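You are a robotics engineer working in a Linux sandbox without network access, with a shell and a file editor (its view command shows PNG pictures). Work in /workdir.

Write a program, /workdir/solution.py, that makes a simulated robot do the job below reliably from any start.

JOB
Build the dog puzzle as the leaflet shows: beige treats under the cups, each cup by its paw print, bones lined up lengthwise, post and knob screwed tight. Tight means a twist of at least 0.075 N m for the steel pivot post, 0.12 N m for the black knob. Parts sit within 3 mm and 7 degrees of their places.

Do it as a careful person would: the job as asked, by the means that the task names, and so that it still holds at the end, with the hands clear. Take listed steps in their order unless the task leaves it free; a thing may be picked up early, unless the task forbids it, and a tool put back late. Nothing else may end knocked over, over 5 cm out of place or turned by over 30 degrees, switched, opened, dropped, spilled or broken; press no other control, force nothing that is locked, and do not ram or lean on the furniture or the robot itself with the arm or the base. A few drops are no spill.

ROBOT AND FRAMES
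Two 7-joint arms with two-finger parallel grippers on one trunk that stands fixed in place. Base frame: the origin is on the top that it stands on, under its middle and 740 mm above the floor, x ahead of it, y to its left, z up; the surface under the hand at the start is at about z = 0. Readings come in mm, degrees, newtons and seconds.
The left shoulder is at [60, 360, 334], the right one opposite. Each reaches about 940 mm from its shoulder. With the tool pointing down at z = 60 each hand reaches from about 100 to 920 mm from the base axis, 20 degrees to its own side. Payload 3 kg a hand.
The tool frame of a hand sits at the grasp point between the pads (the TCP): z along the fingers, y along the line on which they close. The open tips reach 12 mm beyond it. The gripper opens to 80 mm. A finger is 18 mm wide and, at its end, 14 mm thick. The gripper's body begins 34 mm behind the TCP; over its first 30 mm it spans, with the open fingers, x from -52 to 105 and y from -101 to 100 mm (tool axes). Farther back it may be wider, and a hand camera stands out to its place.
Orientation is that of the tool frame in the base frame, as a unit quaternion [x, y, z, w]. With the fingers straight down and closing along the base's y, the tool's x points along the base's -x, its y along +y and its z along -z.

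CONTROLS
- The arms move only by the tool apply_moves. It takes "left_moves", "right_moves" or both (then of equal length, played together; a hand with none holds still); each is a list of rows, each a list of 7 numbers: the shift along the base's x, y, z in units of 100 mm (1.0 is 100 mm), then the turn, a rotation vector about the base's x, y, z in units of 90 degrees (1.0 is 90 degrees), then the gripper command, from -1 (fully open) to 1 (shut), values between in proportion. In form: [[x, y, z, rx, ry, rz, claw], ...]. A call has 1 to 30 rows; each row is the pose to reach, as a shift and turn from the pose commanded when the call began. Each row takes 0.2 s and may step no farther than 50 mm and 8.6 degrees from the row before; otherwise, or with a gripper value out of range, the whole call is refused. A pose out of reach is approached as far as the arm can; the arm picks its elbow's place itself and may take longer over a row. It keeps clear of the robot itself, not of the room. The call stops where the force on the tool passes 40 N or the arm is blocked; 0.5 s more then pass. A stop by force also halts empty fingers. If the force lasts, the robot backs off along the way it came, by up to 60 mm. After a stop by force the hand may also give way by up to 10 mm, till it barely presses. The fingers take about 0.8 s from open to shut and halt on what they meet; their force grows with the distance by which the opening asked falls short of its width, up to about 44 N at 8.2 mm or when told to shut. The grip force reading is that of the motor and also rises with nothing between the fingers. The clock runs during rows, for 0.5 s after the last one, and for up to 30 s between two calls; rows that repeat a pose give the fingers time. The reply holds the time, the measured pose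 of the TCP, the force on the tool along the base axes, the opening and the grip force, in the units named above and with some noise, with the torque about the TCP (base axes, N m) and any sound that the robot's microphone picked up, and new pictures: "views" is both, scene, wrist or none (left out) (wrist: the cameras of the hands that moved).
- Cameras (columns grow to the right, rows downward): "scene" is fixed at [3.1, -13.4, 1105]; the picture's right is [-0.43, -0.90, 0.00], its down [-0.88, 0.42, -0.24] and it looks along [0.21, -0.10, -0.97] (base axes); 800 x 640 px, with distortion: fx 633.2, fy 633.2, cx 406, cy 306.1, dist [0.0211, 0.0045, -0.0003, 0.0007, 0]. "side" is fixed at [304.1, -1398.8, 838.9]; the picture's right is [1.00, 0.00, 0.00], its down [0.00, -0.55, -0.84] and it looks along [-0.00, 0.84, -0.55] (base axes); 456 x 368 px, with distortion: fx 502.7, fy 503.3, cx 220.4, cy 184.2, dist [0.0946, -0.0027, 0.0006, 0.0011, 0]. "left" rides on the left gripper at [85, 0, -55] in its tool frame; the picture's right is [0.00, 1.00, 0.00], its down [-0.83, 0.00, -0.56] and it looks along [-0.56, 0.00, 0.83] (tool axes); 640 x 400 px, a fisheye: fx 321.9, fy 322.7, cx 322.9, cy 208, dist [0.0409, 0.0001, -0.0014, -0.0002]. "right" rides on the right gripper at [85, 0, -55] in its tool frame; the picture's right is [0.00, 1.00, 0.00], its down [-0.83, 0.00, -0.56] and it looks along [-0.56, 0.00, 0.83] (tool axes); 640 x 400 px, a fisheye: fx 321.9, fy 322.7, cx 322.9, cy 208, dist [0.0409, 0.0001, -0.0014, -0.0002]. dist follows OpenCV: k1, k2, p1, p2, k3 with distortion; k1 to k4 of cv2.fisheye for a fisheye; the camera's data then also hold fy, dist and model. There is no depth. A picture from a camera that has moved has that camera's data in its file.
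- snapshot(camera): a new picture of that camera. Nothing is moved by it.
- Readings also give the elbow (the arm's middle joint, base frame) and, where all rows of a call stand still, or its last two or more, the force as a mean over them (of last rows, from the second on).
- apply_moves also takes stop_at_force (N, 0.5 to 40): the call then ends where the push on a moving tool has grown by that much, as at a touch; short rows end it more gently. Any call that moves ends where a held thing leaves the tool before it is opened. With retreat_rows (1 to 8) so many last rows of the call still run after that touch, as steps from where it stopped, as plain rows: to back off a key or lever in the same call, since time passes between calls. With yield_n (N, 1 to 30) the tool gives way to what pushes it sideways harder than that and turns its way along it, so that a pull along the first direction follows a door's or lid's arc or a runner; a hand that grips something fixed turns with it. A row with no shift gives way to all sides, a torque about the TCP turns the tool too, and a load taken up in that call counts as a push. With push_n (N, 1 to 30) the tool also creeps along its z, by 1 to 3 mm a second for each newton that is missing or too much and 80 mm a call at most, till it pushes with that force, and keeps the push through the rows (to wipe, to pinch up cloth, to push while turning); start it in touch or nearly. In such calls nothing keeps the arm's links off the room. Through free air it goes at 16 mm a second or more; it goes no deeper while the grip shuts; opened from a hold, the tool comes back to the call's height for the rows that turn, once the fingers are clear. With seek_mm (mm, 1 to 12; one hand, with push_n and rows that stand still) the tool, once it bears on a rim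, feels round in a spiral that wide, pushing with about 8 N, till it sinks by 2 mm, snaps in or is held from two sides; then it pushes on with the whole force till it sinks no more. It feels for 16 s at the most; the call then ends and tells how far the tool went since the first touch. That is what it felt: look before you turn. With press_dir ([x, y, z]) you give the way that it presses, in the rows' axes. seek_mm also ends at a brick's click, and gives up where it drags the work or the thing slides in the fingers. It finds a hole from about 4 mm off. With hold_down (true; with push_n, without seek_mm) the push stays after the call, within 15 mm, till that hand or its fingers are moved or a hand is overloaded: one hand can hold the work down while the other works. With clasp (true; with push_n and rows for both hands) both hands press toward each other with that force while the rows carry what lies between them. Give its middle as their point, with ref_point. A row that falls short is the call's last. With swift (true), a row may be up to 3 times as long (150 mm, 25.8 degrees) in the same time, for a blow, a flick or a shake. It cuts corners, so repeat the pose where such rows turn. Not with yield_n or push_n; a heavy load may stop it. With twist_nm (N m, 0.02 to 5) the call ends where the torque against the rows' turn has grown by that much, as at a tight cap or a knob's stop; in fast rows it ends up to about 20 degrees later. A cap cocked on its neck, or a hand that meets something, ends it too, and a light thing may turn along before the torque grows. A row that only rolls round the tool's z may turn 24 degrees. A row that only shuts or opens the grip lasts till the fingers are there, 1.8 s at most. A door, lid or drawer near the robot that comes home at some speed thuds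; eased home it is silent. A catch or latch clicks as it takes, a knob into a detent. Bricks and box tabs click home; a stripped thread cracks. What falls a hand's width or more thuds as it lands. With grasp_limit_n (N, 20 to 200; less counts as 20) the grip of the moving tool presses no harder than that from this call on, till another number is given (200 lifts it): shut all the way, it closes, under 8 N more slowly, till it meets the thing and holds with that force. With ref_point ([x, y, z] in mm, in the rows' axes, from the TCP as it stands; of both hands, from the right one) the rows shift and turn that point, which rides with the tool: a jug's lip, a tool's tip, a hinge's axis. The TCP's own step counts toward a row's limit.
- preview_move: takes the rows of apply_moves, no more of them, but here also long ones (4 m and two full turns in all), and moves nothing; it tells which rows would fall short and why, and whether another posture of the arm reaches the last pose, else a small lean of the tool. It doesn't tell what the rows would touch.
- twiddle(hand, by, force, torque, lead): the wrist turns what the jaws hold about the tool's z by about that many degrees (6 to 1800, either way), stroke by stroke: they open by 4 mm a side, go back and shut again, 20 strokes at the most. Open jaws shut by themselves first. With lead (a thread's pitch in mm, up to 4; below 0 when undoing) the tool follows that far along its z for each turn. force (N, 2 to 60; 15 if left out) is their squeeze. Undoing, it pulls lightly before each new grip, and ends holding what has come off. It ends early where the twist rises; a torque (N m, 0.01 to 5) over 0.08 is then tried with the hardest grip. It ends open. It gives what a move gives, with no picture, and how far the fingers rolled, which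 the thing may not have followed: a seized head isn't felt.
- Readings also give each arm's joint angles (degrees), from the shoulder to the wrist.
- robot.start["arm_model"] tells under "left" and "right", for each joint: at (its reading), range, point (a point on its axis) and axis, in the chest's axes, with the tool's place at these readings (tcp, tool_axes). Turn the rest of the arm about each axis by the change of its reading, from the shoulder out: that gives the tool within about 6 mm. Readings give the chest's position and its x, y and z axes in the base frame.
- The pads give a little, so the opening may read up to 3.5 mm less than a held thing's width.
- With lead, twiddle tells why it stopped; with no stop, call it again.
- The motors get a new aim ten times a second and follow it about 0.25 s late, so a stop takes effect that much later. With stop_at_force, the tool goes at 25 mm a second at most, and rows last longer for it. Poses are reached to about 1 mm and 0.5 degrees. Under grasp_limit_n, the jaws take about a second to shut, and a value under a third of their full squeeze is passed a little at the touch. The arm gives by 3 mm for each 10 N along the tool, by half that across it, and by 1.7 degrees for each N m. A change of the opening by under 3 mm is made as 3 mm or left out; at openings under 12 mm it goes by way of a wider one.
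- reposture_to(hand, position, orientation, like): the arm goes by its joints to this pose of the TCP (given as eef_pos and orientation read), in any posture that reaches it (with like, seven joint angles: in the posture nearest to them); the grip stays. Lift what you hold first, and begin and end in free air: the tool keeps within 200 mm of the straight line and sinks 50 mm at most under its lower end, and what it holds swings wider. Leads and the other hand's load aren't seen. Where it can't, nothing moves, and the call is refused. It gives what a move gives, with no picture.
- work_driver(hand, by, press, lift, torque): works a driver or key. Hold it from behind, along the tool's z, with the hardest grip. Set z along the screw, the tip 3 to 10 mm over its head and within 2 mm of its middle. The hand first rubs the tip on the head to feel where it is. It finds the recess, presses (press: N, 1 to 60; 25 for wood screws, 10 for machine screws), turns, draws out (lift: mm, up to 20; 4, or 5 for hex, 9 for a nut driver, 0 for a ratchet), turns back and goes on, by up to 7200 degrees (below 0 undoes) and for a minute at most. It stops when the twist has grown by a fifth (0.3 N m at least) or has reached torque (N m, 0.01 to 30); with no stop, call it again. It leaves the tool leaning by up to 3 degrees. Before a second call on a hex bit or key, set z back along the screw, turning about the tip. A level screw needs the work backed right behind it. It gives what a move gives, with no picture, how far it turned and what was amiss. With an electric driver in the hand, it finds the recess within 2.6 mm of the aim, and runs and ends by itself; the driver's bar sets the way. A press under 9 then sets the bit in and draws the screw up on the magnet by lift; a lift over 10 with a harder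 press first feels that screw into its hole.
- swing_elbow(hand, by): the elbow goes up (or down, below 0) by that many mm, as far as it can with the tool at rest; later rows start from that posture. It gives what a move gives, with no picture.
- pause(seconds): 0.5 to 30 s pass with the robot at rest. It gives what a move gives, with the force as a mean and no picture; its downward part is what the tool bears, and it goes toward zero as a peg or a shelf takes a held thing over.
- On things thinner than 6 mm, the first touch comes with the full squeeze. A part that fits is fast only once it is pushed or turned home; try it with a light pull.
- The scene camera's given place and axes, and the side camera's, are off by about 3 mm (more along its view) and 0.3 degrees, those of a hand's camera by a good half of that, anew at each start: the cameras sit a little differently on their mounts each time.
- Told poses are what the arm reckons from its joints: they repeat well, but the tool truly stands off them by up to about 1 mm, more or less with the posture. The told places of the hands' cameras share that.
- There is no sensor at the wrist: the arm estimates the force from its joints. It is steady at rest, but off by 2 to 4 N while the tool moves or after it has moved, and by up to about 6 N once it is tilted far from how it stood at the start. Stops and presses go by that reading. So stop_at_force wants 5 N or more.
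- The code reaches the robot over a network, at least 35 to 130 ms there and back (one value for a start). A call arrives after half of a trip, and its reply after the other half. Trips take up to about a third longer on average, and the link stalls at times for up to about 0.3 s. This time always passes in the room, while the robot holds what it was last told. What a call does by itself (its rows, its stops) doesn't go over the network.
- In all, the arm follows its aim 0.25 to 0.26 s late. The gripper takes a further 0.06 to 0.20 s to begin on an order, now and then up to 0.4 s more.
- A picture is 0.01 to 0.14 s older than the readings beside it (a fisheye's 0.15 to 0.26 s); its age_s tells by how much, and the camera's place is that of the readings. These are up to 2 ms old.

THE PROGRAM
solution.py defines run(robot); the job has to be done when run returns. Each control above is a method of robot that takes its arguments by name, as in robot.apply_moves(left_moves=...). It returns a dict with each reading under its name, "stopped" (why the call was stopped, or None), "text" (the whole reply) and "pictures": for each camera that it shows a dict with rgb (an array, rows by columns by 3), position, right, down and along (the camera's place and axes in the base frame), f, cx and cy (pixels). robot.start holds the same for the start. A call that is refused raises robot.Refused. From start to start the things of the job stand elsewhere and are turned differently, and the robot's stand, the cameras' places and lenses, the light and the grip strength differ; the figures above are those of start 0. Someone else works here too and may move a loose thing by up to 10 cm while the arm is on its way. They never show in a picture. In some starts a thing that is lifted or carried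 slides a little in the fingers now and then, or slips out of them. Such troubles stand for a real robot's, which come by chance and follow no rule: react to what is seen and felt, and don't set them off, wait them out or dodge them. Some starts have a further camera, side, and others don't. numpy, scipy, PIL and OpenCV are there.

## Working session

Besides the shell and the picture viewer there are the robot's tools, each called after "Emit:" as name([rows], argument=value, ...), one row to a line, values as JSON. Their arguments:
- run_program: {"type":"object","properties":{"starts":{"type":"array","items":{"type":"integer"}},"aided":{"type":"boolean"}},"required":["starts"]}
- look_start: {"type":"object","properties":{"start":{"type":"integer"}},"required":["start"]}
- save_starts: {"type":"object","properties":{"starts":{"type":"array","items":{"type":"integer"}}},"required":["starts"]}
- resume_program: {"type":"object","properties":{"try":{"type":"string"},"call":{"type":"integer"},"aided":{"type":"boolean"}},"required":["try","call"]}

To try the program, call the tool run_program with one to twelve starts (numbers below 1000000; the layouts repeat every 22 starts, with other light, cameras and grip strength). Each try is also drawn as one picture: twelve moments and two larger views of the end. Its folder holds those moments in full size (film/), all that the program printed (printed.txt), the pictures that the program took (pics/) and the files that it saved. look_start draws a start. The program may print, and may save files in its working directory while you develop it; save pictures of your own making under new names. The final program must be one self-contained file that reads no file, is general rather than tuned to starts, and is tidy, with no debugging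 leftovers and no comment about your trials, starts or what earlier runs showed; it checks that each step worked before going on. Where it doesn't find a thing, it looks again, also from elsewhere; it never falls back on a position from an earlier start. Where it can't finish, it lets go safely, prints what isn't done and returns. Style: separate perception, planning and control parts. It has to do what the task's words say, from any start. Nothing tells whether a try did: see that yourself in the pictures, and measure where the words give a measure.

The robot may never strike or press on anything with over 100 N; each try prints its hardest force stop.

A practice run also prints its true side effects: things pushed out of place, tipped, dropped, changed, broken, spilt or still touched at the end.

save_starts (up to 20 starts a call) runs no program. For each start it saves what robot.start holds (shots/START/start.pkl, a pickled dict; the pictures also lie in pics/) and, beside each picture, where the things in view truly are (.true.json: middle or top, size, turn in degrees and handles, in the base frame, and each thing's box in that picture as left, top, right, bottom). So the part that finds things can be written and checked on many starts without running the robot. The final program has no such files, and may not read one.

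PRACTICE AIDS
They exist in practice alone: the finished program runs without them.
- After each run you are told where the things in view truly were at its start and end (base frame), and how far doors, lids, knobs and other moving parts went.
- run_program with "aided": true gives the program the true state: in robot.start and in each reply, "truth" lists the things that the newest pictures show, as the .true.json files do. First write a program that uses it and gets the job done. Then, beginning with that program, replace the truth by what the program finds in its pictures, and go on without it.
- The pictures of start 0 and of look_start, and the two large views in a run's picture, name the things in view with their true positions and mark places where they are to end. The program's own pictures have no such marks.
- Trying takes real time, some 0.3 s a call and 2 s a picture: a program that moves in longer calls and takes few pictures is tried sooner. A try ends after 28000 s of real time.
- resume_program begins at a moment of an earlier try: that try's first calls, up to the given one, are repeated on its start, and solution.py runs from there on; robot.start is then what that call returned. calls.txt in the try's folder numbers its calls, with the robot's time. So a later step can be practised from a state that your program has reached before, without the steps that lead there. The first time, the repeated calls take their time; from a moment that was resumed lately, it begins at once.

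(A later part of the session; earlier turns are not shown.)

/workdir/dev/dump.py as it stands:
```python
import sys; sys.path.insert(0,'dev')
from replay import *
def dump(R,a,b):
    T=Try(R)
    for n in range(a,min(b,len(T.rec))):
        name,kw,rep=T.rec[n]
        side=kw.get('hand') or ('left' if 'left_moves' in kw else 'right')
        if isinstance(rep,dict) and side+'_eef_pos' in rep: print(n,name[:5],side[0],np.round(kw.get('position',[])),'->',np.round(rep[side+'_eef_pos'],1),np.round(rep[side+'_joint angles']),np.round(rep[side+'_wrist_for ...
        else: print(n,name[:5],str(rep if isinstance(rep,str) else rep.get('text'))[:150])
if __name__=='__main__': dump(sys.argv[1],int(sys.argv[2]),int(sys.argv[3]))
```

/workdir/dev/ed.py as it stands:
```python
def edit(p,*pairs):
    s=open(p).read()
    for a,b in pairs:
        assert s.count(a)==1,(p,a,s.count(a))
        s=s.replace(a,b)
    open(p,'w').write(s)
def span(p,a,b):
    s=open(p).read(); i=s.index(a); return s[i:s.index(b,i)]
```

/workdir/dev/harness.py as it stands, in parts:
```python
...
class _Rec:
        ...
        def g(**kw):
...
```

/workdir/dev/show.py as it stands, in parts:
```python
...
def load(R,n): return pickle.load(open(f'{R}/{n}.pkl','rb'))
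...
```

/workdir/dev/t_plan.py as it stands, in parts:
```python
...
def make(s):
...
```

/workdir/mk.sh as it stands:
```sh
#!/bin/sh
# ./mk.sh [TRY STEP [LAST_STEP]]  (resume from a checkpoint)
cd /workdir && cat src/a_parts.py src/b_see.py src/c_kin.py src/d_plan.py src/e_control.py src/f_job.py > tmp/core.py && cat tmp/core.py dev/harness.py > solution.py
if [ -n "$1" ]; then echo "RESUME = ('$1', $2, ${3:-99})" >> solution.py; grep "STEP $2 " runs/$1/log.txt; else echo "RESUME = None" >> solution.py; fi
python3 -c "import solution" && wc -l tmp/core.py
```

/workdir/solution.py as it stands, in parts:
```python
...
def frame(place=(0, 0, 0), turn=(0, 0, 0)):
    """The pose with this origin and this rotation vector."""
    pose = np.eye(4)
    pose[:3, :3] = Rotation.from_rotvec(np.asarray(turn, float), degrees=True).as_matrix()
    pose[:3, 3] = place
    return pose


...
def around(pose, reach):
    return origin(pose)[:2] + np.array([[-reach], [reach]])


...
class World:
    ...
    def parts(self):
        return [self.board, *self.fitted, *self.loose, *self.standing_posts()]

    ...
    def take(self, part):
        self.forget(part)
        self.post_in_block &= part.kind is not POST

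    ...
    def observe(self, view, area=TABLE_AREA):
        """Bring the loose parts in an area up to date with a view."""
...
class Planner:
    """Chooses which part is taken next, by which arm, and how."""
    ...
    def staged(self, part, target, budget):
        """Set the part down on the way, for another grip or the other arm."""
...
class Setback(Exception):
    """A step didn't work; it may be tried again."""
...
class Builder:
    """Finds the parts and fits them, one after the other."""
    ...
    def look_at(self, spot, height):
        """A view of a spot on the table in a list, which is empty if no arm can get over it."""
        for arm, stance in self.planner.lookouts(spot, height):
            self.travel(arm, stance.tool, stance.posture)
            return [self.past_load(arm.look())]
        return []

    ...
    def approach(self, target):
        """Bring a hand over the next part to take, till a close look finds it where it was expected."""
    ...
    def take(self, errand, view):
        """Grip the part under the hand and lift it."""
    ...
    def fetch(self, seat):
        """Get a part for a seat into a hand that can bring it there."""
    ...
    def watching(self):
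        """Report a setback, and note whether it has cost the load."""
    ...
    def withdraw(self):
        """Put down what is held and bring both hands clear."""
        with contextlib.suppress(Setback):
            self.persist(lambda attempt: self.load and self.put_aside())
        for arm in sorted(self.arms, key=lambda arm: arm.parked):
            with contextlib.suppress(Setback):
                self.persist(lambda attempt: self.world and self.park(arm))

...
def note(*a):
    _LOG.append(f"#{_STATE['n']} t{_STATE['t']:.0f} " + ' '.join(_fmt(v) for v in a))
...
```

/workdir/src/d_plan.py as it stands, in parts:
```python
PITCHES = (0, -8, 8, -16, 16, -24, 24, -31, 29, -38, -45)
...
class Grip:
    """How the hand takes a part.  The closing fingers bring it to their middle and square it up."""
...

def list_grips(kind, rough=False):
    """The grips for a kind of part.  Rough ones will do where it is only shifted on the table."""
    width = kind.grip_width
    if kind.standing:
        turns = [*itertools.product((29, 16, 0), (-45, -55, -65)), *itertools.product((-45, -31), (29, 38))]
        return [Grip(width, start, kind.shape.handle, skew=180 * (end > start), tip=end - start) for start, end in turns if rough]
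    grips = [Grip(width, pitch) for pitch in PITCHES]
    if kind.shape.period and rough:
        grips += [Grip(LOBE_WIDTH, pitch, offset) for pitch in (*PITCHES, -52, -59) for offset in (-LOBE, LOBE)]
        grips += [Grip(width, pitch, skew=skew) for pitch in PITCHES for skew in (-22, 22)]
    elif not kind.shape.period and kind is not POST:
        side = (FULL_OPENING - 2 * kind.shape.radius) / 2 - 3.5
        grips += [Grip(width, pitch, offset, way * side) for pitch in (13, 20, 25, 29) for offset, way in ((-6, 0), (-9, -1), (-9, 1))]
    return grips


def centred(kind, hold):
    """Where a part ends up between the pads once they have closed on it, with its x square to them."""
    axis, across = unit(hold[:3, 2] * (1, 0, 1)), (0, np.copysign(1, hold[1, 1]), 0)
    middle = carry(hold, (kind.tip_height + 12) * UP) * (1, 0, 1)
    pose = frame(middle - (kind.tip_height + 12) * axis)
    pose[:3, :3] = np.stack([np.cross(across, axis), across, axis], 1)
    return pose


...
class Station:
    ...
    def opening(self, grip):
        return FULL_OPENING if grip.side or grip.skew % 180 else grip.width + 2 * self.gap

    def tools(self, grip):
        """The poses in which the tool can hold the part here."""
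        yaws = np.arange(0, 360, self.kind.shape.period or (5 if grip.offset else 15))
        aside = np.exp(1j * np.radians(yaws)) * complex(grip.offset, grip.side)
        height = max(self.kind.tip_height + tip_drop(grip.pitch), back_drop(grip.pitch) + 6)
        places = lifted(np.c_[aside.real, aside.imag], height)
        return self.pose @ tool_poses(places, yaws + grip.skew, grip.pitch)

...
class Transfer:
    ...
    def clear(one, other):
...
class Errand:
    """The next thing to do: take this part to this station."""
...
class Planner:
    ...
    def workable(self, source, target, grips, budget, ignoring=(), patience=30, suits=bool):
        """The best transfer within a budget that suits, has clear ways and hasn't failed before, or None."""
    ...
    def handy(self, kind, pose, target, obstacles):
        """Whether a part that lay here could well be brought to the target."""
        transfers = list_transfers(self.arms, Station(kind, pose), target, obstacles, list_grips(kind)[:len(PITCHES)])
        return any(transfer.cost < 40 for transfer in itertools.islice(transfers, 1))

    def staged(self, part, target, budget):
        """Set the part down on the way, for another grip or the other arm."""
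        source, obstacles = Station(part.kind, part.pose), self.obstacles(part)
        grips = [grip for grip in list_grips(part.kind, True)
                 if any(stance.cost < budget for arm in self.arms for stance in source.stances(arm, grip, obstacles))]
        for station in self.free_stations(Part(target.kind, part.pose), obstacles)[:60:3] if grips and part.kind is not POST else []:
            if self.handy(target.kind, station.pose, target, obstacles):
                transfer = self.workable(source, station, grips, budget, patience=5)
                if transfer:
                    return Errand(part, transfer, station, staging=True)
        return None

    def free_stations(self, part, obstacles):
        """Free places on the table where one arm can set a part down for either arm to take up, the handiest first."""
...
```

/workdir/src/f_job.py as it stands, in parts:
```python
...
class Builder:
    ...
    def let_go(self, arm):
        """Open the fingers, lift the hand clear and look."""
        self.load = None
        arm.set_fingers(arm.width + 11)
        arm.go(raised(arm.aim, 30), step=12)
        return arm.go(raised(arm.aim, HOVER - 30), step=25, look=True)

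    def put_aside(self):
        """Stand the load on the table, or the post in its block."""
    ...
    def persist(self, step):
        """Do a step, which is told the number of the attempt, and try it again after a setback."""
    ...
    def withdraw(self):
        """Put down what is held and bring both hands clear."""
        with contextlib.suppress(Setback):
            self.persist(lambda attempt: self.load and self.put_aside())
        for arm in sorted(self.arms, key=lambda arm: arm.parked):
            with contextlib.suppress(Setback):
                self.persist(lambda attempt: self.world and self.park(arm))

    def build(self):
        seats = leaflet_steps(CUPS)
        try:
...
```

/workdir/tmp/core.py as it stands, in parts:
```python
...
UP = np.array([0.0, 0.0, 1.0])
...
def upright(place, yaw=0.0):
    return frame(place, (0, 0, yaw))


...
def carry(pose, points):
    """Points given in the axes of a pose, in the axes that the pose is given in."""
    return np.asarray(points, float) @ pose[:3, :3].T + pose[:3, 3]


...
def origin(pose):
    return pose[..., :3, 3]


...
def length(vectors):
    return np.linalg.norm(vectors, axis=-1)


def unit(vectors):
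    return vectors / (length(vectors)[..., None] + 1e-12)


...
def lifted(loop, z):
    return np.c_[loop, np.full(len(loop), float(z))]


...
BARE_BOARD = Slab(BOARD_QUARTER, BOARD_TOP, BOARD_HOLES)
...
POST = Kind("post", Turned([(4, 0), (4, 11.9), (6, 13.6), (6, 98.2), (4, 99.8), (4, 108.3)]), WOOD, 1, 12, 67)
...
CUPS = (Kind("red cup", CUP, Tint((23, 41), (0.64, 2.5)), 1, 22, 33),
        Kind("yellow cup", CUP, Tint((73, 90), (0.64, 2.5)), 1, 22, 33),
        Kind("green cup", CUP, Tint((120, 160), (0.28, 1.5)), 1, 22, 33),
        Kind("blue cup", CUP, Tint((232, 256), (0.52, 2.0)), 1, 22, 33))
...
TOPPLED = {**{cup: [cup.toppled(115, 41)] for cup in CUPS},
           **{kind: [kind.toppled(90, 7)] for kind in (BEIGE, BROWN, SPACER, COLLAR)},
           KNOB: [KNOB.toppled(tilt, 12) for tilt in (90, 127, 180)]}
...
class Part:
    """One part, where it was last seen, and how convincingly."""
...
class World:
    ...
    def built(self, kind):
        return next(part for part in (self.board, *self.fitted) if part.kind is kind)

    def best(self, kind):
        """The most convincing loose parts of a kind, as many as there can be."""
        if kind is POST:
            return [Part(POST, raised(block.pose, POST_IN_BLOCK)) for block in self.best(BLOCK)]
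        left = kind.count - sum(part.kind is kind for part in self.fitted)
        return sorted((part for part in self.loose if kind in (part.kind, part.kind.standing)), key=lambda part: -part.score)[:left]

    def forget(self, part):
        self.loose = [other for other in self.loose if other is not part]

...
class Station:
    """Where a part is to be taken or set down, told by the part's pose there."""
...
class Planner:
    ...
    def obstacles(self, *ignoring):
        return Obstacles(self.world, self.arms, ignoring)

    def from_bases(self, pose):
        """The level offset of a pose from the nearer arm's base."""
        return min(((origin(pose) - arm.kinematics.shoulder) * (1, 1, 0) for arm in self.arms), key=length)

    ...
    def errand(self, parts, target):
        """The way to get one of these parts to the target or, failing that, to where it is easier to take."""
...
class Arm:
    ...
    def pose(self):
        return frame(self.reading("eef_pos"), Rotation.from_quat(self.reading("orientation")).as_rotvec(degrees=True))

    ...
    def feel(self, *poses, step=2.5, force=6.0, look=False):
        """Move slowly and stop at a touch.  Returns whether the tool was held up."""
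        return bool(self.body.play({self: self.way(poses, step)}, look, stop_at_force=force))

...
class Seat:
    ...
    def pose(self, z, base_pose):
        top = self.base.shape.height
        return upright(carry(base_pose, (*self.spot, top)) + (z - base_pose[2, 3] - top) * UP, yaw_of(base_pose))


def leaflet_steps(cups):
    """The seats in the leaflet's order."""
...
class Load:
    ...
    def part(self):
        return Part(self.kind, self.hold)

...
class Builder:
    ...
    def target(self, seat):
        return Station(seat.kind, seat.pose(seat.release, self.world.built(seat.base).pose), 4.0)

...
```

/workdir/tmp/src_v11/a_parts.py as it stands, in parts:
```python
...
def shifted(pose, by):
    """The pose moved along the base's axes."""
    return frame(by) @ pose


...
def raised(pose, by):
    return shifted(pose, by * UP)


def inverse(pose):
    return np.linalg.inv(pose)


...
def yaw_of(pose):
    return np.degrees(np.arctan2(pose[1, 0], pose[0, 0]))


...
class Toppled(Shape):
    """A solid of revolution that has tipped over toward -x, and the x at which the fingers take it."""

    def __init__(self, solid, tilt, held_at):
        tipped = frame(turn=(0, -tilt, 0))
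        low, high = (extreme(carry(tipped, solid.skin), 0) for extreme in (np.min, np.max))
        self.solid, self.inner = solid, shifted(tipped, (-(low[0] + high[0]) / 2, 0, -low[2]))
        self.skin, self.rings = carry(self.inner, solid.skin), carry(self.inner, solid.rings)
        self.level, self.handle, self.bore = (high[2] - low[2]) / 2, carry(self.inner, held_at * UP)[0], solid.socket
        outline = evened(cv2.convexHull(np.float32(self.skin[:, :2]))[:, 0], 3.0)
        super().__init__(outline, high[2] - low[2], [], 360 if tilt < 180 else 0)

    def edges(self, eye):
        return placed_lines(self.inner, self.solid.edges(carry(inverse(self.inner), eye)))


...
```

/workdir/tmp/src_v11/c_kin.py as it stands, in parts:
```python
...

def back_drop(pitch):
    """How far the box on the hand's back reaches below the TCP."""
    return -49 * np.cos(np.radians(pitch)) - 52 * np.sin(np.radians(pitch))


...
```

View /workdir/tmp/v.png

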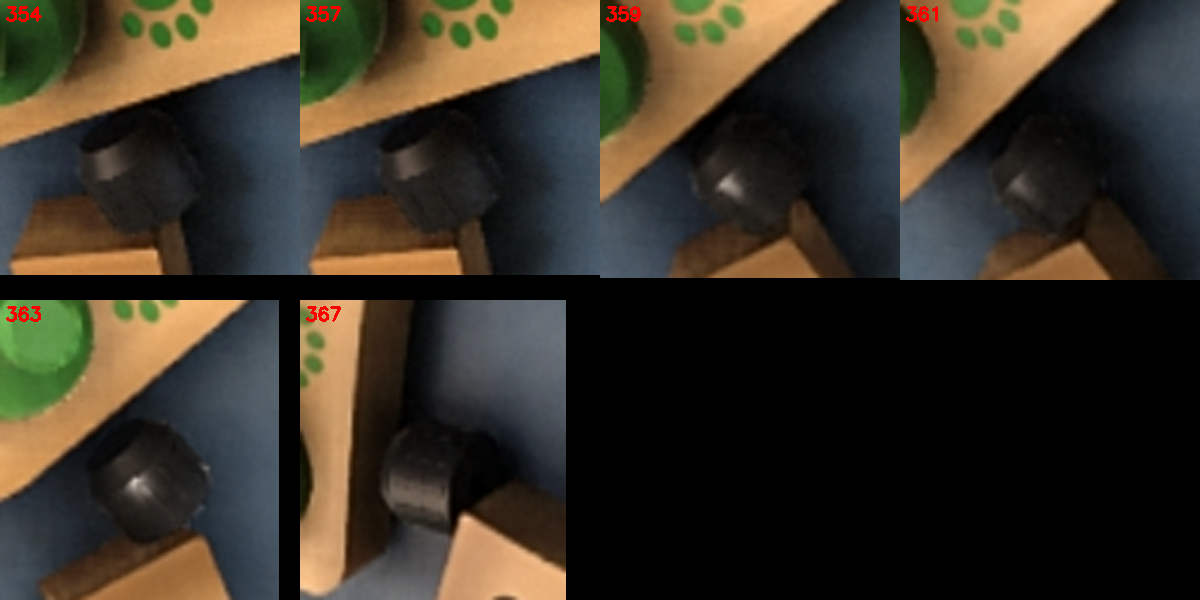

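```bash
cd /workdir && sed -n 108,146p runs/054_start1001/log.txt | grep -v "steer\|REFUSED" | cut -c1-210 | sed 's/Grip(width=//; s/pitch=//; s/offset=//; s/side=//'; cat > dev/t_drop.py <<'E'
"""Offline: can a toppled part still be taken where it has rolled against the board?"""
import sys; sys.path.insert(0,'dev')
import os; os.environ['OMP_NUM_THREADS']=os.environ['OPENBLAS_NUM_THREADS']='1'
from t_plan import *
import multiprocessing as mp
cv2.setNumThreads(1)
def one(s):
    rng=np.random.default_rng(s); B=make(s); W=B.world; out=[]
    for i,seat in enumerate(leaflet_steps((CUPS[0],CUPS[3],CUPS[1],CUPS[2]))):
        k=seat.kind; home=(W.best(k) or [None])[0]
        if home: W.forget(home)
        if i in (3,6,9,12,17,18) and home:
            lying=TOPPLED[k][0]; keep=[p for p in W.loose if p.kind is not k]
            for tr in range(99):
                rim=carry(W.board.pose,lifted(BARE_BOARD.outline,0)); j=np.argmin(length(rim-origin(home.pose)))+rng.integers(-10,11); j%=len(rim)
                t=unit(rim[(j+1)%len(rim)]-rim[j-1]); n=np.cross(t,UP); yaw=np.degrees(np.arctan2(t[1],t[0]))+rng.choice([0,180])+rng.choice([0,0,1])*rng.uniform(0,360)
                o=carry(upright((0,0,0),yaw),lifted(lying.shape.outline,0)); part=Part(lying,upright(rim[j]+n*(-(o@n).min()+rng.choice([0.5,rng.uniform(0,20)])),yaw))
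                low=B.planner.obstacles(W.board).points; low=low[low[:,2]<30]
                if length(low[:,:2]-origin(part.pose)[:2]).min()>lying.shape.radius and length(B.planner.from_bases(part.pose))>200: break
            W.loose.append(part); tg=Station(k,seat.pose(seat.release,W.built(seat.base).pose),4.0); t0=time.time()
            try: e=B.planner.errand([part],tg); g=e.transfer.grip; res='right' if g.tip else 'shift'; c=e.transfer.cost
            except Setback: res='FAIL'; c=0; g=None
            out.append((s,k.name,origin(part.pose)[:2].round(),res,round(c),round(time.time()-t0),g)); W.forget(part)
        W.post_in_block&=k is not POST
        W.fitted.append(Part(k,seat.pose(seat.rest,W.built(seat.base).pose)))
    return out
if __name__=='__main__':
    with mp.Pool(2) as P: res=sum(P.map(one,range(0,22,2),1),[])
    pickle.dump(res,open('tmp/drop.pkl','wb'))
    for k in sorted({r[1] for r in res}):
        R=[r for r in res if r[1]==k]; print(k,len(R),*[(w,sum(r[3]==w for r in R)) for w in('right','shift','FAIL')],'awkward',sum(r[4]>100 for r in R),'s',max(r[5] for r in R))
E
time python3 dev/t_drop.py
```

```text
#185 t437 lower False 0.19 [0.2 -0.4 0.2] [1.4 0.4 0.7]
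#188 t441 base board [0.1 -0.1 0.2] 0.00 0.99 0.40
#188 t441 rest spacer [-0.9 -0.4 -1.2] 0.00 0.63 1.00
#188 t441 STEP 10 orange bone
#188 t441 plan orange bone [189.7 -470.5 0.0] right 148.08 -169.55 34, 16, 0.0, 0.0, skew=-22, tip=0.0) [-63.3 13.1 46.5 161.4 143.9 -29.1 7.8] 135.00 [495.0 140.9 0.0]
#194 t457 seen [189.3 -471.8 0.0] 0.75 1.36 False
#196 t462 bottom [188.7 -471.9 -0.9] 0.86 0.97 [4.9 -0.1 19.2]
#197 t464 grip 33.80 24.90
#198 t466    stopped: stopped in row 3 (right hand): the held thing left the tool; the commanded pose is now the measured one
#198 t466 SLIP apply_moves right [189.3 -471.3 49.4] from [189.3 -471.9 18.9] w 0.00
#198 t466 PRINT the part slipped out of the fingers
#201 t469 plan orange bone [191.0 -471.5 0.0] right 138.39 9.89 34, -16, 0.0, 0.0, skew=0.0, tip=0.0) [-63.4 13.1 45.9 161.1 144.3 -29.2 -172.7] 88.85 direct
#204 t480 seen [190.5 -471.2 0.0] 0.89 0.63 False
#206 t485 bottom [190.4 -471.1 -0.4] 0.96 0.65 [-5.1 0.1 19.1]
#207 t486 grip 33.80 25.00
#209 t489 held [-0.0 -0.1 -0.1] [0.1 -0.5 0.1] 0.97 0.56 33.80
#216 t495 PRINT the right arm has no clear way
#220 t502 held [0.1 0.0 -0.2] [0.0 -0.1 0.1] 0.95 0.56 33.80
#222 t508 lower True -1.93 [0.0 -0.2 -1.9] [2.0 2.1 0.0]
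#225 t512 plan orange bone [190.5 -471.6 0.0] right 241.37 9.76 34, -16, 0.0, 0.0, skew=0.0, tip=0.0) [-63.6 13.1 46.0 161.1 144.3 -29.2 -172.6] -91.15 direct
#227 t516 seen [190.2 -471.5 0.0] 0.90 0.31 False
#229 t520 bottom [190.4 -471.4 -0.4] 0.94 0.65 [-5.6 -0.0 18.3]
#230 t522 grip 33.80 25.00
#232 t524 held [0.5 -0.1 -0.7] [0.0 -0.4 0.2] 0.97 0.55 33.80
#238 t538 held [0.2 0.0 0.4] [0.1 0.5 -0.3] 0.94 0.56 33.80
#238 t538 base board [0.4 0.1 0.3] 0.27 0.89 0.09
#241 t545 lower False 0.38 [0.5 0.2 0.4] [2.7 1.1 -1.2]
#244 t548 base board [-0.1 0.3 0.3] -0.03 0.98 0.47
#244 t548 rest orange bone [1.0 -0.3 -0.9] 0.63 0.78 1.00
#244 t548 STEP 11 brown treat
#244 t548 plan brown treat [432.8 -60.9 0.0] left 4.25 165.00 25, 0, 0.0, 0.0, skew=0.0, tip=0.0) [48.5 24.9 0.0 124.5 -0.0 30.7 -146.5] 119.72 direct
beige treat 11 ('right', 0) ('shift', 0) ('FAIL', 11) awkward 0 s 0
brown treat 11 ('right', 1) ('shift', 0) ('FAIL', 10) awkward 0 s 2
collar 8 ('right', 0) ('shift', 0) ('FAIL', 8) awkward 0 s 0
knob 10 ('right', 0) ('shift', 0) ('FAIL', 10) awkward 0 s 0
spacer 11 ('right', 0) ('shift', 0) ('FAIL', 11) awkward 0 s 0
yellow cup 11 ('right', 2) ('shift', 0) ('FAIL', 9) awkward 0 s 1
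real	0m21.674s
user	0m39.600s
sys	0m1.603s
```

```bash
cd /workdir && python3 - <<'E'
import sys; sys.path.insert(0,'dev')
from ed import edit
edit('src/d_plan.py',
('''    if kind.standing:
        turns = [*itertools.product((29, 16, 0), (-45, -55, -65)), *itertools.product((-45, -31), (29, 38))]
        return [Grip(width, start, kind.shape.handle, skew=180 * (end > start), tip=end - start) for start, end in turns if rough]
''','''    if kind.standing:
        return toppled_grips(kind) if rough else []
'''),
('''def list_grips(kind, rough=False):''','''def toppled_grips(kind):
    """The grips that stand a toppled part up, and those that shift it as it lies, by its flanks or by its ends."""
    shape, width = kind.shape, kind.grip_width
    turns = [*itertools.product((29, 16, 0), (-45, -55, -65)), *itertools.product((-45, -31), (29, 38))]
    grips = [Grip(width, start, shape.handle, skew=180 * (end > start), tip=end - start) for start, end in turns]
    for pitch, way in itertools.product(PITCHES[:9], (0, 1)):
        grips.append(Grip(width, pitch, shape.handle, skew=180 * way))
        grips += [Grip(shape.solid.height, pitch, 0, side, 180 * way - 90) for side in (0, -4, 4) if shape.tilt == 90]
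    return grips


def list_grips(kind, rough=False):'''),
('''    axis, across = unit(hold[:3, 2] * (1, 0, 1)), (0, np.copysign(1, hold[1, 1]), 0)
''','''    axis, across = unit(hold[:3, 2] * (1, 0, 1)), (0, 1, 0)
'''),
('''    pose[:3, :3] = np.stack([np.cross(across, axis), across, axis], 1)
    return pose
''','''    pose[:3, :3] = np.stack([np.cross(across, axis), across, axis], 1)
    return pose @ upright((0, 0, 0), 90 * np.round(yaw_of(inverse(pose) @ hold) / 90))
'''),
('''once they have closed on it, with its x square to them."""''','''once they have closed on it and squared it up."""'''),
('''if grip.side or grip.skew % 180 else''','''if abs(grip.side) > 5 or grip.skew % 90 else'''),
('''        for station in self.free_stations(Part(target.kind, part.pose), obstacles)[:60:3] if grips and part.kind is not POST else []:
            if self.handy(target.kind, station.pose, target, obstacles):
                transfer = self.workable(source, station, grips, budget, patience=5)
                if transfer:
                    return Errand(part, transfer, station, staging=True)
        return None
''','''        righting = [grip for grip in grips if grip.tip]
        for kind, usable in ((target.kind, righting), (part.kind, [grip for grip in grips if not grip.tip])):
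            for station in self.free_stations(Part(kind, part.pose), obstacles)[:60:3] if usable and kind is not POST else []:
                if self.handy(target.kind, station.pose, target, obstacles):
                    transfer = self.workable(source, station, usable, budget, patience=5)
                    if transfer:
                        return Errand(part, transfer, station, staging=True)
        return None
'''))
edit('src/a_parts.py',('''        self.solid, self.inner = solid, shifted(''','''        self.solid, self.tilt, self.inner = solid, tilt, shifted('''))
E
./mk.sh && time python3 dev/t_drop.py
```

```text
2158 tmp/core.py
beige treat 11 ('right', 0) ('shift', 11) ('FAIL', 0) awkward 0 s 4
brown treat 11 ('right', 1) ('shift', 7) ('FAIL', 3) awkward 0 s 3
collar 8 ('right', 0) ('shift', 6) ('FAIL', 2) awkward 0 s 3
knob 10 ('right', 0) ('shift', 8) ('FAIL', 2) awkward 1 s 3
spacer 11 ('right', 0) ('shift', 9) ('FAIL', 2) awkward 0 s 3
yellow cup 11 ('right', 2) ('shift', 0) ('FAIL', 9) awkward 0 s 1
real	1m23.396s
user	2m29.534s
sys	0m2.299s
```

```bash
cd /workdir && python3 - <<'E'
import sys; sys.path.insert(0,'dev')
from ed import edit
edit('src/d_plan.py',
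('''    for pitch, way in itertools.product(PITCHES[:9], (0, 1)):
        grips.append(Grip(width, pitch, shape.handle, skew=180 * way))
        grips += [Grip(shape.solid.height, pitch, 0, side, 180 * way - 90) for side in (0, -4, 4) if shape.tilt == 90]
''','''    for pitch, side, way in itertools.product((0, -16, 16, -31, 29, -45), (0, -4, 4), (0, 1)):
        grips.append(Grip(width, pitch, shape.handle, side, 180 * way))
        grips += [Grip(shape.solid.height, pitch, 0, side, 180 * way - 90)] * (shape.tilt == 90)
'''))
E
./mk.sh && python3 dev/t_drop.py; cat dev/scen_topple.py; ./mk.sh 054_start1008 18
```

```text
2158 tmp/core.py
beige treat 11 ('right', 0) ('shift', 10) ('FAIL', 1) awkward 0 s 3
brown treat 11 ('right', 1) ('shift', 8) ('FAIL', 2) awkward 0 s 3
collar 8 ('right', 0) ('shift', 7) ('FAIL', 1) awkward 0 s 3
knob 10 ('right', 0) ('shift', 8) ('FAIL', 2) awkward 1 s 3
spacer 11 ('right', 0) ('shift', 9) ('FAIL', 2) awkward 0 s 2
yellow cup 11 ('right', 2) ('shift', 0) ('FAIL', 9) awkward 0 s 1

# dev scenario: topple parts on purpose, then stand them up again
_lg, _er = list_grips, Planner.errand
def _no(): raise Setback('cannot topple')
def _topple(self, seat, plain=False):
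    global list_grips
    def lg(kind, rough=False):
        if not rough or plain: return _lg(kind)
        if kind.standing: return [replace(g, skew=180 - g.skew) for g in _lg(kind, True) if abs(g.tip) >= 60]
        return [Grip(kind.grip_width, 29, tip=-74), Grip(kind.grip_width, -45, tip=74)]
    list_grips = lg; Planner.errand = lambda s, parts, target: s.staged(parts[0], target) or _no()
    try:
        errand, view = self.approach(self.target(seat)); self.take(errand, view)
    finally:
        list_grips = _lg; Planner.errand = _er
    if plain: return self.put_aside()
    self.world.strays.add(seat.kind)
    spot = origin(self.load.aside.pose)[:2]
    self.put_aside()
    for h in (240, 130):
        for v in self.look_at(spot, h):
            self.world.observe(v, around(frame((*spot, 0)), 200))
            note('toppled', h, [(round(float(p.kind.shape.height)), origin(p.pose).round(), round(yaw_of(p.pose)), round(float(p.score), 2)) for p in self.world.best(seat.kind)])
def _build(self):
    self.persist(self.survey)
    seats = leaflet_steps(self.cups)
    last = None
    for k, times in PLAN:
        seat = seats[k]; note('SCEN', seat.kind.name, times)
        with self.watching():
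            if k != last: _topple(self, seat, True)
            last = k
            for _ in range(times): _topple(self, seat)
            self.persist(lambda attempt: self.fetch(seat))
            self.persist(lambda attempt: self.put_aside())
    self.withdraw()
Builder.build = _build
#343 t708 STEP 18 knob
2158 tmp/core.py
```

Emit:
resume_program(try="054_start1008", call=343)

```text
start 1008: the program ran to its end; ended at 928 s after 91 calls; force stops 0; side effects: puzzle knob is still touched; picture: runs/055_start1008/film.png
truly, at the start (base frame, mm): puzzle board middle [277.0, 81.0, 15.0], turned -78.0 degrees; beige dog treat middle [121.0, 185.0, 8.0], turned 136.0 degrees; red hiding cup middle [379.0, 491.0, 26.0], turned -176.0 degrees; beige dog treat middle [200.0, 409.0, 8.0], turned 171.0 degrees; blue hiding cup middle [252.0, 494.0, 26.0], turned -157.0 degrees; beige dog treat middle [290.0, 333.0, 8.0], turned -123.0 degrees; yellow hiding cup middle [513.0, 252.0, 26.0], turned -83.0 degrees; beige dog treat middle [352.0, 302.0, 8.0], turned -102.0 degrees; green hiding cup middle [547.0, 463.0, 26.0], turned 83.0 degrees; orange treat bone middle [178.0, -170.0, 11.0], turned -25.0 degrees; brown dog treat middle [401.0, 291.0, 8.0], turned 164.0 degrees; brown dog treat middle [242.0, 362.0, 8.0], turned -78.0 degrees; teal treat bone middle [344.0, -198.0, 11.0], turned -87.0 degrees; brown dog treat middle [406.0, 420.0, 8.0], turned -30.0 degrees; brown dog treat middle [311.0, 385.0, 8.0], turned -96.0 degrees; white cover bone middle [424.0, -190.0, 8.0], turned -94.0 degrees
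truly, at the end (base frame, mm): puzzle board middle [277.0, 81.0, 15.0], turned -78.0 degrees; red hiding cup middle [211.0, 192.0, 49.0], turned 161.0 degrees; beige dog treat middle [343.0, -29.0, 22.0], turned -154.0 degrees; blue hiding cup middle [294.0, 209.0, 49.0], turned -176.0 degrees; beige dog treat middle [211.0, 192.0, 22.0], turned -157.0 degrees; yellow hiding cup middle [261.0, -46.0, 49.0], turned -177.0 degrees; beige dog treat middle [294.0, 209.0, 22.0], turned -121.0 degrees; green hiding cup middle [343.0, -29.0, 49.0], turned -40.0 degrees; orange treat bone middle [277.0, 81.0, 56.0], turned -78.0 degrees; brown dog treat middle [266.0, 131.0, 56.0], turned 129.0 degrees; brown dog treat middle [287.0, 32.0, 78.0], turned -94.0 degrees; teal treat bone middle [277.0, 82.0, 77.0], turned -78.0 degrees; brown dog treat middle [266.0, 131.0, 77.0], turned -166.0 degrees; brown dog treat middle [288.0, 32.0, 57.0], turned -8.0 degrees; white cover bone middle [277.0, 81.0, 95.0], turned -78.0 degrees; grey spacer middle [277.0, 82.0, 38.0], turned 108.0 degrees
the right arm was stopped: stopped (right hand): the held thing left the tool; the commanded pose is now the measured one
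the left hand was held up on its way down
the left hand was held up on its way down
the left hand was held up on its way down
the left hand was held up on its way down
the left hand was held up on its way down
Not done: knob
no hand can get to the place of the knob
no hand can get to the place of the knob
no hand can get to the place of the knob
no hand can get to the place of the knob
no hand can get to the place of the knob
no hand can get to the place of the knob
```

```bash
cd /workdir && cut -c1-190 runs/055_start1008/log.txt | sed 's/Grip(width=//; s/pitch=//; s/offset=//; s/side=//' | sed -n 4,40p; python3 dev/dump.py 055_start1008 355 385 | cut -c1-150
```

```text
#343 t0 plan knob [499.1 -86.2 0.0] right 1.45 -15.00 33, 0, 0.0, 0.0, skew=0.0, tip=0.0) [31.9 19.6 0.0 133.7 -0.1 26.7 47.0] -3.26 direct
#345 t712 seen [498.6 -86.4 0.0] 0.67 0.55 False
#347 t717 bottom [498.5 -86.4 0.2] 0.88 0.92 [-0.1 -0.5 16.0]
#348 t719 grip 33.20 24.00
#351 t722 SLIP reposture_to right [397.8 21.2 157.2] from [498.9 -86.2 90.7] w 0.00
#351 t722 PRINT the right arm was stopped: stopped (right hand): the held thing left the tool; the commanded pose is now the measured one
#354 t726 plan knob [405.5 -29.6 0.0] right 24.30 -170.00 33, 16, np.float64(3.067806804234267e-16), 4, skew=0, tip=0.0) [42.7 18.8 -1.4 131.9 12.7 43.8 -159.0] 
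#356 t748 seen [405.5 -29.6 0.0] 0.30 0.00 True
#358 t756 bottom [406.8 -29.3 0.3] 0.00 0.00 [5.2 -4.3 14.6]
#359 t758 grip 32.90 23.90
#363 t763 held [-0.5 0.1 -0.5] [0.2 -0.0 0.0] 0.87 0.74 32.90
#365 t768 lower True -0.19 [-0.2 0.1 -0.2] [-0.5 -2.1 1.3]
#368 t772 plan knob [445.0 81.6 0.0] left 33.88 -80.00 33, 16, np.float64(3.067806804234267e-16), 0.0, skew=0, tip=-81) [48.5 14.9 -8.7 143.9 54.9 15.2 -92.3] 15
#373 t796 seen [444.2 81.2 0.0] 0.53 0.90 False
#375 t803 bottom [444.2 81.3 -0.0] 0.86 1.00 [4.0 0.3 15.8]
#376 t805 grip 32.90 23.90
#381 t813 held [0.4 -0.1 -1.1] [0.1 -0.2 -0.0] 0.78 0.78 33.20
#382 t818 PRINT the left hand was held up on its way down
#386 t824 held [0.1 -0.1 -0.1] [0.2 0.0 0.0] 0.79 0.77 33.20
#388 t829 lower True 9.14 [-0.5 -0.3 9.1] [3.8 3.5 -0.9]
#391 t833 plan knob [456.1 80.1 0.0] left 45.21 26.20 33, 0, np.float64(2.5), 0.0, skew=0, tip=-65) [35.1 16.3 -0.1 139.9 0.2 23.7 61.0] 45.00 [445.0 81.6 0.0]
#394 t842 seen [456.3 80.4 0.0] 0.68 0.37 False
#396 t848 bottom [456.1 80.7 -0.0] 0.86 0.95 [2.3 0.4 14.2]
#397 t849 grip 33.20 24.00
#399 t852 held [-0.5 0.6 0.1] [-0.2 0.9 0.2] 0.89 0.72 33.20
#402 t857 held [-0.9 0.0 -0.1] [-0.0 0.7 -0.1] 0.89 0.71 33.20
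#403 t861 PRINT the left hand was held up on its way down
#407 t868 held [-0.3 -0.1 -0.0] [0.0 0.1 -0.1] 0.87 0.73 33.20
#408 t873 PRINT the left hand was held up on its way down
#412 t880 held [-0.4 0.1 0.0] [-0.0 0.1 -0.0] 0.91 0.71 33.20
#413 t884 PRINT the left hand was held up on its way down
#417 t892 held [0.2 0.1 0.1] [-0.0 0.1 -0.0] 0.92 0.71 33.20
#418 t896 PRINT the left hand was held up on its way down
#420 t899 PRINT Not done: knob
#420 t899 PRINT no hand can get to the place of the knob
#422 t903 PRINT no hand can get to the place of the knob
#424 t907 PRINT no hand can get to the place of the knob
355 repos r [406. -34.  91.] -> [406.1 -33.4  91.6] [  38.   19.    3.  132.   11.   44. -158.] [-0. -1. -1.] 10.1 None 
356 apply r [] -> [406.2 -33.4  91.6] [  38.   19.    3.  132.   11.   44. -158.] [-0. -1. -1.] 46.9 None P
357 previ every row is in reach
358 apply r [] -> [406.6 -33.6  15.8] [  39.   30.    2.  130.   12.   35. -159.] [ 0. -1.  0.] 46.9 None P
359 apply r [] -> [406.6 -33.6  15.8] [  39.   30.    2.  130.   12.   35. -159.] [ 0. -1.  0.] 32.9 None 
360 apply r [] -> [406.  -34.   45.2] [  39.   25.    2.  131.   11.   38. -158.] [ 1. -1. -2.] 32.9 None 
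361 apply r [] -> [406.4 -33.5  91.2] [  39.   19.    3.  132.   10.   44. -157.] [-0. -1. -1.] 32.9 None 
362 repos r [445.  82.  91.] -> [445.6  82.1  91.1] [  45.   33.    2.  108.   10.   53. -151.] [-1. -2. -1.] 32.9 None 
363 apply r [] -> [445.6  81.8  91.3] [  45.   33.    2.  108.   10.   53. -151.] [-1. -2. -1.] 32.9 None P
364 apply r [] -> [444.6  82.   25.4] [  44.   40.    3.  106.   10.   47. -151.] [-0. -2. -0.] 32.9 None 
365 apply r [] -> [444.4  81.6  15.8] [  44.   42.    3.  106.   10.   46. -151.] [-0. -2.  1.] 32.9 stopped in row 5 (right hand): 
366 apply r [] -> [444.4  81.6  15.7] [  44.   42.    3.  106.   10.   46. -151.] [-0. -2.  1.] 43.8 None 
367 apply r [] -> [444.6  81.2  45.5] [  43.   38.    4.  107.    9.   48. -150.] [-0. -2. -2.] 43.8 None 
368 apply r [] -> [444.6  80.9  90.8] [  43.   33.    4.  108.    9.   53. -150.] [-1. -1. -2.] 43.8 None P
369 repos r [ 534. -113.  387.] -> [ 533.8 -113.1  387. ] [ 26.  -0.   0. 109.   4.  78. -72.] [ 1. -0. -1.] 43.8 None 
370 repos r [ 400. -330.  600.] -> [ 400.  -330.3  600.4] [  5. -33.   0. 111.  -0. 102.   5.] [ 2. -0. -1.] 43.8 None 
371 repos l [513. 109. 362.] -> [512.6 108.5 361.5] [ 23.  -9.  -0. 127.  28.  59. -44.] [ 2.  0. -1.] 32.9 None 
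372 repos l [445.  82.  91.] -> [444.9  81.5  90.8] [ 45.  15.  -6. 144.  53.  14. -91.] [ 1.  1. -1.] 32.9 None 
373 apply l [] -> [444.9  81.4  91. ] [ 46.  15.  -6. 144.  53.  14. -91.] [ 1.  1. -1.] 46.9 None P
374 previ every row is in reach
375 apply l [] -> [443.8  81.7  16.3] [  38.   28.    4.  137.   74.    8. -112.] [ 0. -1. -1.] 46.9 None P
376 apply l [] -> [443.8  81.6  16.3] [  38.   28.    4.  137.   74.    8. -112.] [ 0. -1. -1.] 32.9 None 
377 apply l [] -> [443.8  81.5  46.3] [  41.   23.    0.  140.   66.   11. -103.] [ 1.  1. -2.] 32.9 None 
378 apply l [] -> [443.1  80.8  91.1] [ 45.  14.  -5. 144.  53.  14. -91.] [ 1. -0. -2.] 32.9 None 
379 repos l [444.  81. 142.] -> [443.4  81.5 141.7] [ 48.   6. -10. 147.  38.  19. -78.] [-0.  0. -3.] 32.9 None 
380 repos l [445.  82. 107.] -> [445.2  81.5 107.6] [ 21.  40.   1. 103.  33.  96.  21.] [ 3.  2. -3.] 33.2 None 
381 apply l [] -> [445.2  81.3 107.5] [ 21.  40.   0. 103.  33.  96.  21.] [ 3.  2. -3.] 33.2 None P
382 apply l [] -> [446.6  81.5  28. ] [21. 50.  1. 98. 32. 91. 19.] [ 3.  2. -2.] 33.2 stopped in row 17 (left hand): 
383 apply l [] -> [447.3  80.8 148.4] [ 20.  35.   2. 104.  32.  99.  24.] [ 3.  3. -4.] 33.2 None 
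384 apply l [] -> [447.3  80.7 148.1] [ 20.  35.   2. 104.  32.  99.  24.] [ 3.  3. -4.] 33.2 None P
```

```bash
cd /workdir && grep -n "back_drop" src/*.py | cut -c1-140 && python3 - <<'E'
import sys; sys.path.insert(0,'dev')
from ed import edit
edit('src/c_kin.py',('''def back_drop(pitch):
    """How far the box on the hand's back reaches below the TCP."""
    return -49 * np.cos(np.radians(pitch)) - 52 * np.sin(np.radians(pitch))
''','''def body_drop(pitch):
    """How far the box on the hand's back, or its camera, reaches below the TCP."""
    return max(x * np.sin(np.radians(pitch)) + z * np.cos(np.radians(pitch)) for x, z in ((-52, -49), (105, -43)))
'''))
edit('src/d_plan.py',('back_drop(grip.pitch) + 6','body_drop(grip.pitch) + 6'),
('''    turns = [*itertools.product((29, 16, 0), (-45, -55, -65)), *itertools.product((-45, -31), (29, 38))]
    grips = [Grip(width, start, shape.handle, skew=180 * (end > start), tip=end - start) for start, end in turns]
''','''    turns = [*itertools.product((29, 16, 0), (-45, -50, -55, -65)), *itertools.product((-45, -31), (26, 38))]
    grips = [Grip(width, start, shape.handle, skew=180 * (end > start), tip=end - start)
             for start, end in turns if body_drop(end) < shape.held_at + 3]
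'''))
edit('src/a_parts.py',('''        self.solid, self.tilt, self.inner = solid, tilt, shifted(tipped, (-(low[0] + high[0]) / 2, 0, -low[2]))
''','''        self.solid, self.tilt, self.held_at = solid, tilt, held_at
        self.inner = shifted(tipped, (-(low[0] + high[0]) / 2, 0, -low[2]))
'''),('''and the x at which the fingers take it."""''','''and how far up its axis the fingers take it."""'''))
edit('src/f_job.py',('''            self.persist(lambda attempt: self.load and self.put_aside())
''','''            self.persist(lambda attempt: self.load and self.put_aside())
        with contextlib.suppress(Setback):
            if self.load:
                arm = self.load.arm
                arm.feel(raised(arm.aim, -arm.aim[2, 3]))
                self.let_go(arm)
'''),('''"""Put down what is held and bring both hands clear."""''','''"""Put down what is held, if need be on whatever is under it, and bring both hands clear."""'''))
E
./mk.sh && python3 dev/t_drop.py; ./mk.sh 054_start1008 18
```

```text
src/c_kin.py:33:def back_drop(pitch):
src/d_plan.py:145:        height = max(self.kind.tip_height + tip_drop(grip.pitch), back_drop(grip.pitch) + 6)
2165 tmp/core.py
beige treat 11 ('right', 0) ('shift', 10) ('FAIL', 1) awkward 0 s 3
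brown treat 11 ('right', 1) ('shift', 8) ('FAIL', 2) awkward 0 s 2
collar 8 ('right', 0) ('shift', 7) ('FAIL', 1) awkward 0 s 2
knob 10 ('right', 0) ('shift', 8) ('FAIL', 2) awkward 1 s 3
spacer 11 ('right', 0) ('shift', 10) ('FAIL', 1) awkward 1 s 4
yellow cup 11 ('right', 2) ('shift', 0) ('FAIL', 9) awkward 0 s 1
#343 t708 STEP 18 knob
2165 tmp/core.py
```

Emit:
resume_program(try="054_start1008", call=343)

```text
start 1008: the program ran to its end; ended at 1004 s after 66 calls; force stops 0; side effects: none; picture: runs/056_start1008/film.png
truly, at the start (base frame, mm): puzzle board middle [277.0, 81.0, 15.0], turned -78.0 degrees; beige dog treat middle [121.0, 185.0, 8.0], turned 136.0 degrees; red hiding cup middle [379.0, 491.0, 26.0], turned -176.0 degrees; beige dog treat middle [200.0, 409.0, 8.0], turned 171.0 degrees; blue hiding cup middle [252.0, 494.0, 26.0], turned -157.0 degrees; beige dog treat middle [290.0, 333.0, 8.0], turned -123.0 degrees; yellow hiding cup middle [513.0, 252.0, 26.0], turned -83.0 degrees; beige dog treat middle [352.0, 302.0, 8.0], turned -102.0 degrees; green hiding cup middle [547.0, 463.0, 26.0], turned 83.0 degrees; orange treat bone middle [178.0, -170.0, 11.0], turned -25.0 degrees; brown dog treat middle [401.0, 291.0, 8.0], turned 164.0 degrees; brown dog treat middle [242.0, 362.0, 8.0], turned -78.0 degrees; teal treat bone middle [344.0, -198.0, 11.0], turned -87.0 degrees; brown dog treat middle [406.0, 420.0, 8.0], turned -30.0 degrees; brown dog treat middle [311.0, 385.0, 8.0], turned -96.0 degrees; white cover bone middle [424.0, -190.0, 8.0], turned -94.0 degrees
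truly, at the end (base frame, mm): puzzle board middle [277.0, 81.0, 15.0], turned -78.0 degrees; red hiding cup middle [211.0, 192.0, 49.0], turned 161.0 degrees; blue hiding cup middle [293.0, 209.0, 49.0], turned -176.0 degrees; yellow hiding cup middle [261.0, -47.0, 49.0], turned -177.0 degrees; green hiding cup middle [343.0, -29.0, 49.0], turned -40.0 degrees; orange treat bone middle [277.0, 81.0, 56.0], turned -78.0 degrees; teal treat bone middle [277.0, 81.0, 77.0], turned -78.0 degrees; white cover bone middle [277.0, 81.0, 95.0], turned -78.0 degrees; brass collar middle [277.0, 81.0, 110.0], turned -29.0 degrees; steel pivot post middle [277.0, 81.0, 73.0], turned -120.0 degrees; black knob middle [277.0, 81.0, 133.0], turned 125.0 degrees
the right arm was stopped: stopped (right hand): the held thing left the tool; the commanded pose is now the measured one
```

```bash
cd /workdir && grep -n " plan \|lower\|PRINT\|rest" runs/056_start1008/log.txt | cut -c1-150 | sed 's/Grip(width=//; s/pitch=//; s/offset=//; s/side=//'; cat > dev/scen_end.py <<'E'

# dev scenario: topple parts on purpose, lay them along the board, then fetch them
_lg, _er, _fs = list_grips, Planner.errand, Planner.free_stations
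def _no(): raise Setback('cannot topple')
def _forced(self, seat, lg, fs=_fs):
    global list_grips
    list_grips = lg; Planner.errand = lambda s, parts, target: s.staged(parts[0], target, np.inf) or _no(); Planner.free_stations = fs
    try:
        errand, view = self.approach(self.target(seat)); self.take(errand, view)
    finally:
        list_grips = _lg; Planner.errand = _er; Planner.free_stations = _fs
    self.world.strays.add(seat.kind)
    spot = origin(self.load.aside.pose)[:2]
    self.put_aside()
    for v in self.look_at(spot, 200):
        self.world.observe(v, around(frame((*spot, 0)), 200))
        note('lies', [(round(float(p.kind.shape.height)), origin(p.pose).round(), round(yaw_of(p.pose)), round(float(p.score), 2)) for p in self.world.best(seat.kind)])
def _build(self):
    self.persist(self.survey)
    seats = leaflet_steps(self.cups); b = self.world.board.pose
    side = 1 if carry(b, (0, 1, 0))[0] > b[0, 3] else -1
    for k in PLAN:
        seat = seats[k]; note('SCEN', seat.kind.name)
        self.world.loose = [p for p in self.world.loose if p.kind is not seat.kind] + self.world.best(seat.kind)[:1]
        keep = self.world.best
        self.world.best = lambda kind: sorted(keep(kind), key=lambda p: not p.kind.standing)[:1]
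        with self.watching():
            for _ in range(3):
                if self.world.best(seat.kind)[0].kind.standing: break
                _forced(self, seat, lambda kind, rough=False: [Grip(kind.grip_width, 29, tip=-74), Grip(kind.grip_width, -45, tip=71)] if rough else _lg(kind))
            beside = lambda s, part, obstacles: [Station(part.kind, b @ upright((x, side * (85 + part.kind.shape.solid.radius), 0), yaw), 5.0) for x in (0, -40, 40) for yaw in (0, 180) for _ in range(3)]
            _closed = Grip.closed; Grip.closed = property(lambda g: g)
            try: _forced(self, seat, lambda kind, rough=False: [g for g in _lg(kind, True) if g.skew % 180 and not g.side] if rough else _lg(kind), beside)
            finally: Grip.closed = _closed
            self.persist(lambda attempt: self.fetch(seat))
            self.persist(lambda attempt: self.put_aside())
        del self.world.best
    self.withdraw()
Builder.build = _build
E
./mk.sh && cat dev/scen_end.py >> solution.py && echo "PLAN = [9, 11, 17, 18]" >> solution.py && python3 -c "import solution"
```

```text
4:#343 t0 plan knob [499.1 -86.2 0.0] right 1.45 -15.00 33, 0, 0.0, 0.0, skew=0.0, tip=0.0) [31.9 19.6 0.0 133.7 -0.1 26.
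9:#351 t722 PRINT the right arm was stopped: stopped (right hand): the held thing left the tool; the commanded pose is now the measured one
10:#354 t725 plan knob [390.5 41.0 0.0] right 41.14 -170.00 33, 16, np.float64(3.067806804234267e-16), 0.0, skew=0, tip=-
15:#366 t770 lower True 0.72 [0.1 -0.1 0.7] [-0.2 -0.7 -0.5]
16:#369 t774 plan knob [455.7 86.7 0.0] right 47.13 59.38 33, 0, np.float64(2.5), 0.0, skew=0, tip=-50) [48.5 29.6 0.0 11
22:#382 t803 lower True 1.85 [0.0 0.1 1.9] [-0.2 -1.3 0.4]
23:#385 t806 plan knob [464.7 86.4 0.0] right 1.17 -30.00 33, 0, 0.0, 0.0, skew=0.0, tip=0.0) [47.8 29.9 0.0 115.5 -0.0 3
29:#398 t832 lower True 0.94 [0.2 -0.3 0.9] [-0.1 0.0 -1.3]
34:#406 t999 rest knob [-0.5 -0.7 1.3] 0.00 0.83 1.00
2165 tmp/core.py
```

Emit:
run_program(starts=[10], aided=true)

```text
start 10: the program ran to its end; ended at 212 s after 96 calls; force stops 0; side effects: none; picture: runs/057_start10/film.png
truly, at the start (base frame, mm): puzzle board middle [305.0, -10.0, 15.0], turned -90.0 degrees; beige dog treat middle [201.0, 206.0, 8.0], turned -42.0 degrees; red hiding cup middle [332.0, 444.0, 26.0], turned -38.0 degrees; beige dog treat middle [215.0, 321.0, 8.0], turned 99.0 degrees; blue hiding cup middle [88.0, 210.0, 26.0], turned 8.0 degrees; beige dog treat middle [325.0, 244.0, 8.0], turned -16.0 degrees; yellow hiding cup middle [588.0, 141.0, 26.0], turned -73.0 degrees; beige dog treat middle [302.0, 360.0, 8.0], turned -121.0 degrees; green hiding cup middle [402.0, 318.0, 26.0], turned -161.0 degrees; orange treat bone middle [192.0, -226.0, 11.0], turned -175.0 degrees; brown dog treat middle [403.0, 208.0, 8.0], turned 80.0 degrees; brown dog treat middle [330.0, 292.0, 8.0], turned 160.0 degrees; teal treat bone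 middle [281.0, -347.0, 11.0], turned 166.0 degrees; brown dog treat middle [501.0, 189.0, 8.0], turned 121.0 degrees; brown dog treat middle [576.0, 216.0, 8.0], turned 162.0 degrees; white cover bone middle [440.0, -314.0, 8.0], turned -106.0 degrees
truly, at the end (base frame, mm): puzzle board middle [305.0, -10.0, 15.0], turned -90.0 degrees; beige dog treat middle [201.0, 206.0, 8.0], turned -42.0 degrees; red hiding cup middle [332.0, 444.0, 26.0], turned -38.0 degrees; beige dog treat middle [215.0, 321.0, 8.0], turned 99.0 degrees; blue hiding cup middle [88.0, 210.0, 26.0], turned 8.0 degrees; beige dog treat middle [325.0, 244.0, 8.0], turned -16.0 degrees; yellow hiding cup middle [588.0, 141.0, 26.0], turned -73.0 degrees; beige dog treat middle [302.0, 360.0, 8.0], turned -121.0 degrees; green hiding cup middle [402.0, 318.0, 26.0], turned -161.0 degrees; orange treat bone middle [192.0, -226.0, 11.0], turned -175.0 degrees; brown dog treat middle [403.0, 208.0, 8.0], turned 80.0 degrees; brown dog treat middle [330.0, 292.0, 8.0], turned 160.0 degrees; teal treat bone middle [281.0, -347.0, 11.0], turned 166.0 degrees; brown dog treat middle [501.0, 189.0, 8.0], turned 121.0 degrees; brown dog treat middle [576.0, 216.0, 8.0], turned 162.0 degrees; white cover bone middle [440.0, -314.0, 8.0], turned -106.0 degrees
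CRASH                           ~~~~~~~~~~~^^^^^^
  File "solution.py", line 2049, in target
    return Station(seat.kind, seat.pose(seat.release, self.world.built(seat.base).pose), 4.0)
                                                      ~~~~~~~~~~~~~~~~^^^^^^^^^^^
  File "solution.py", line 747, in built
    return next(part for part in (self.board, *self.fitted) if part.kind is kind)
StopIteration
```

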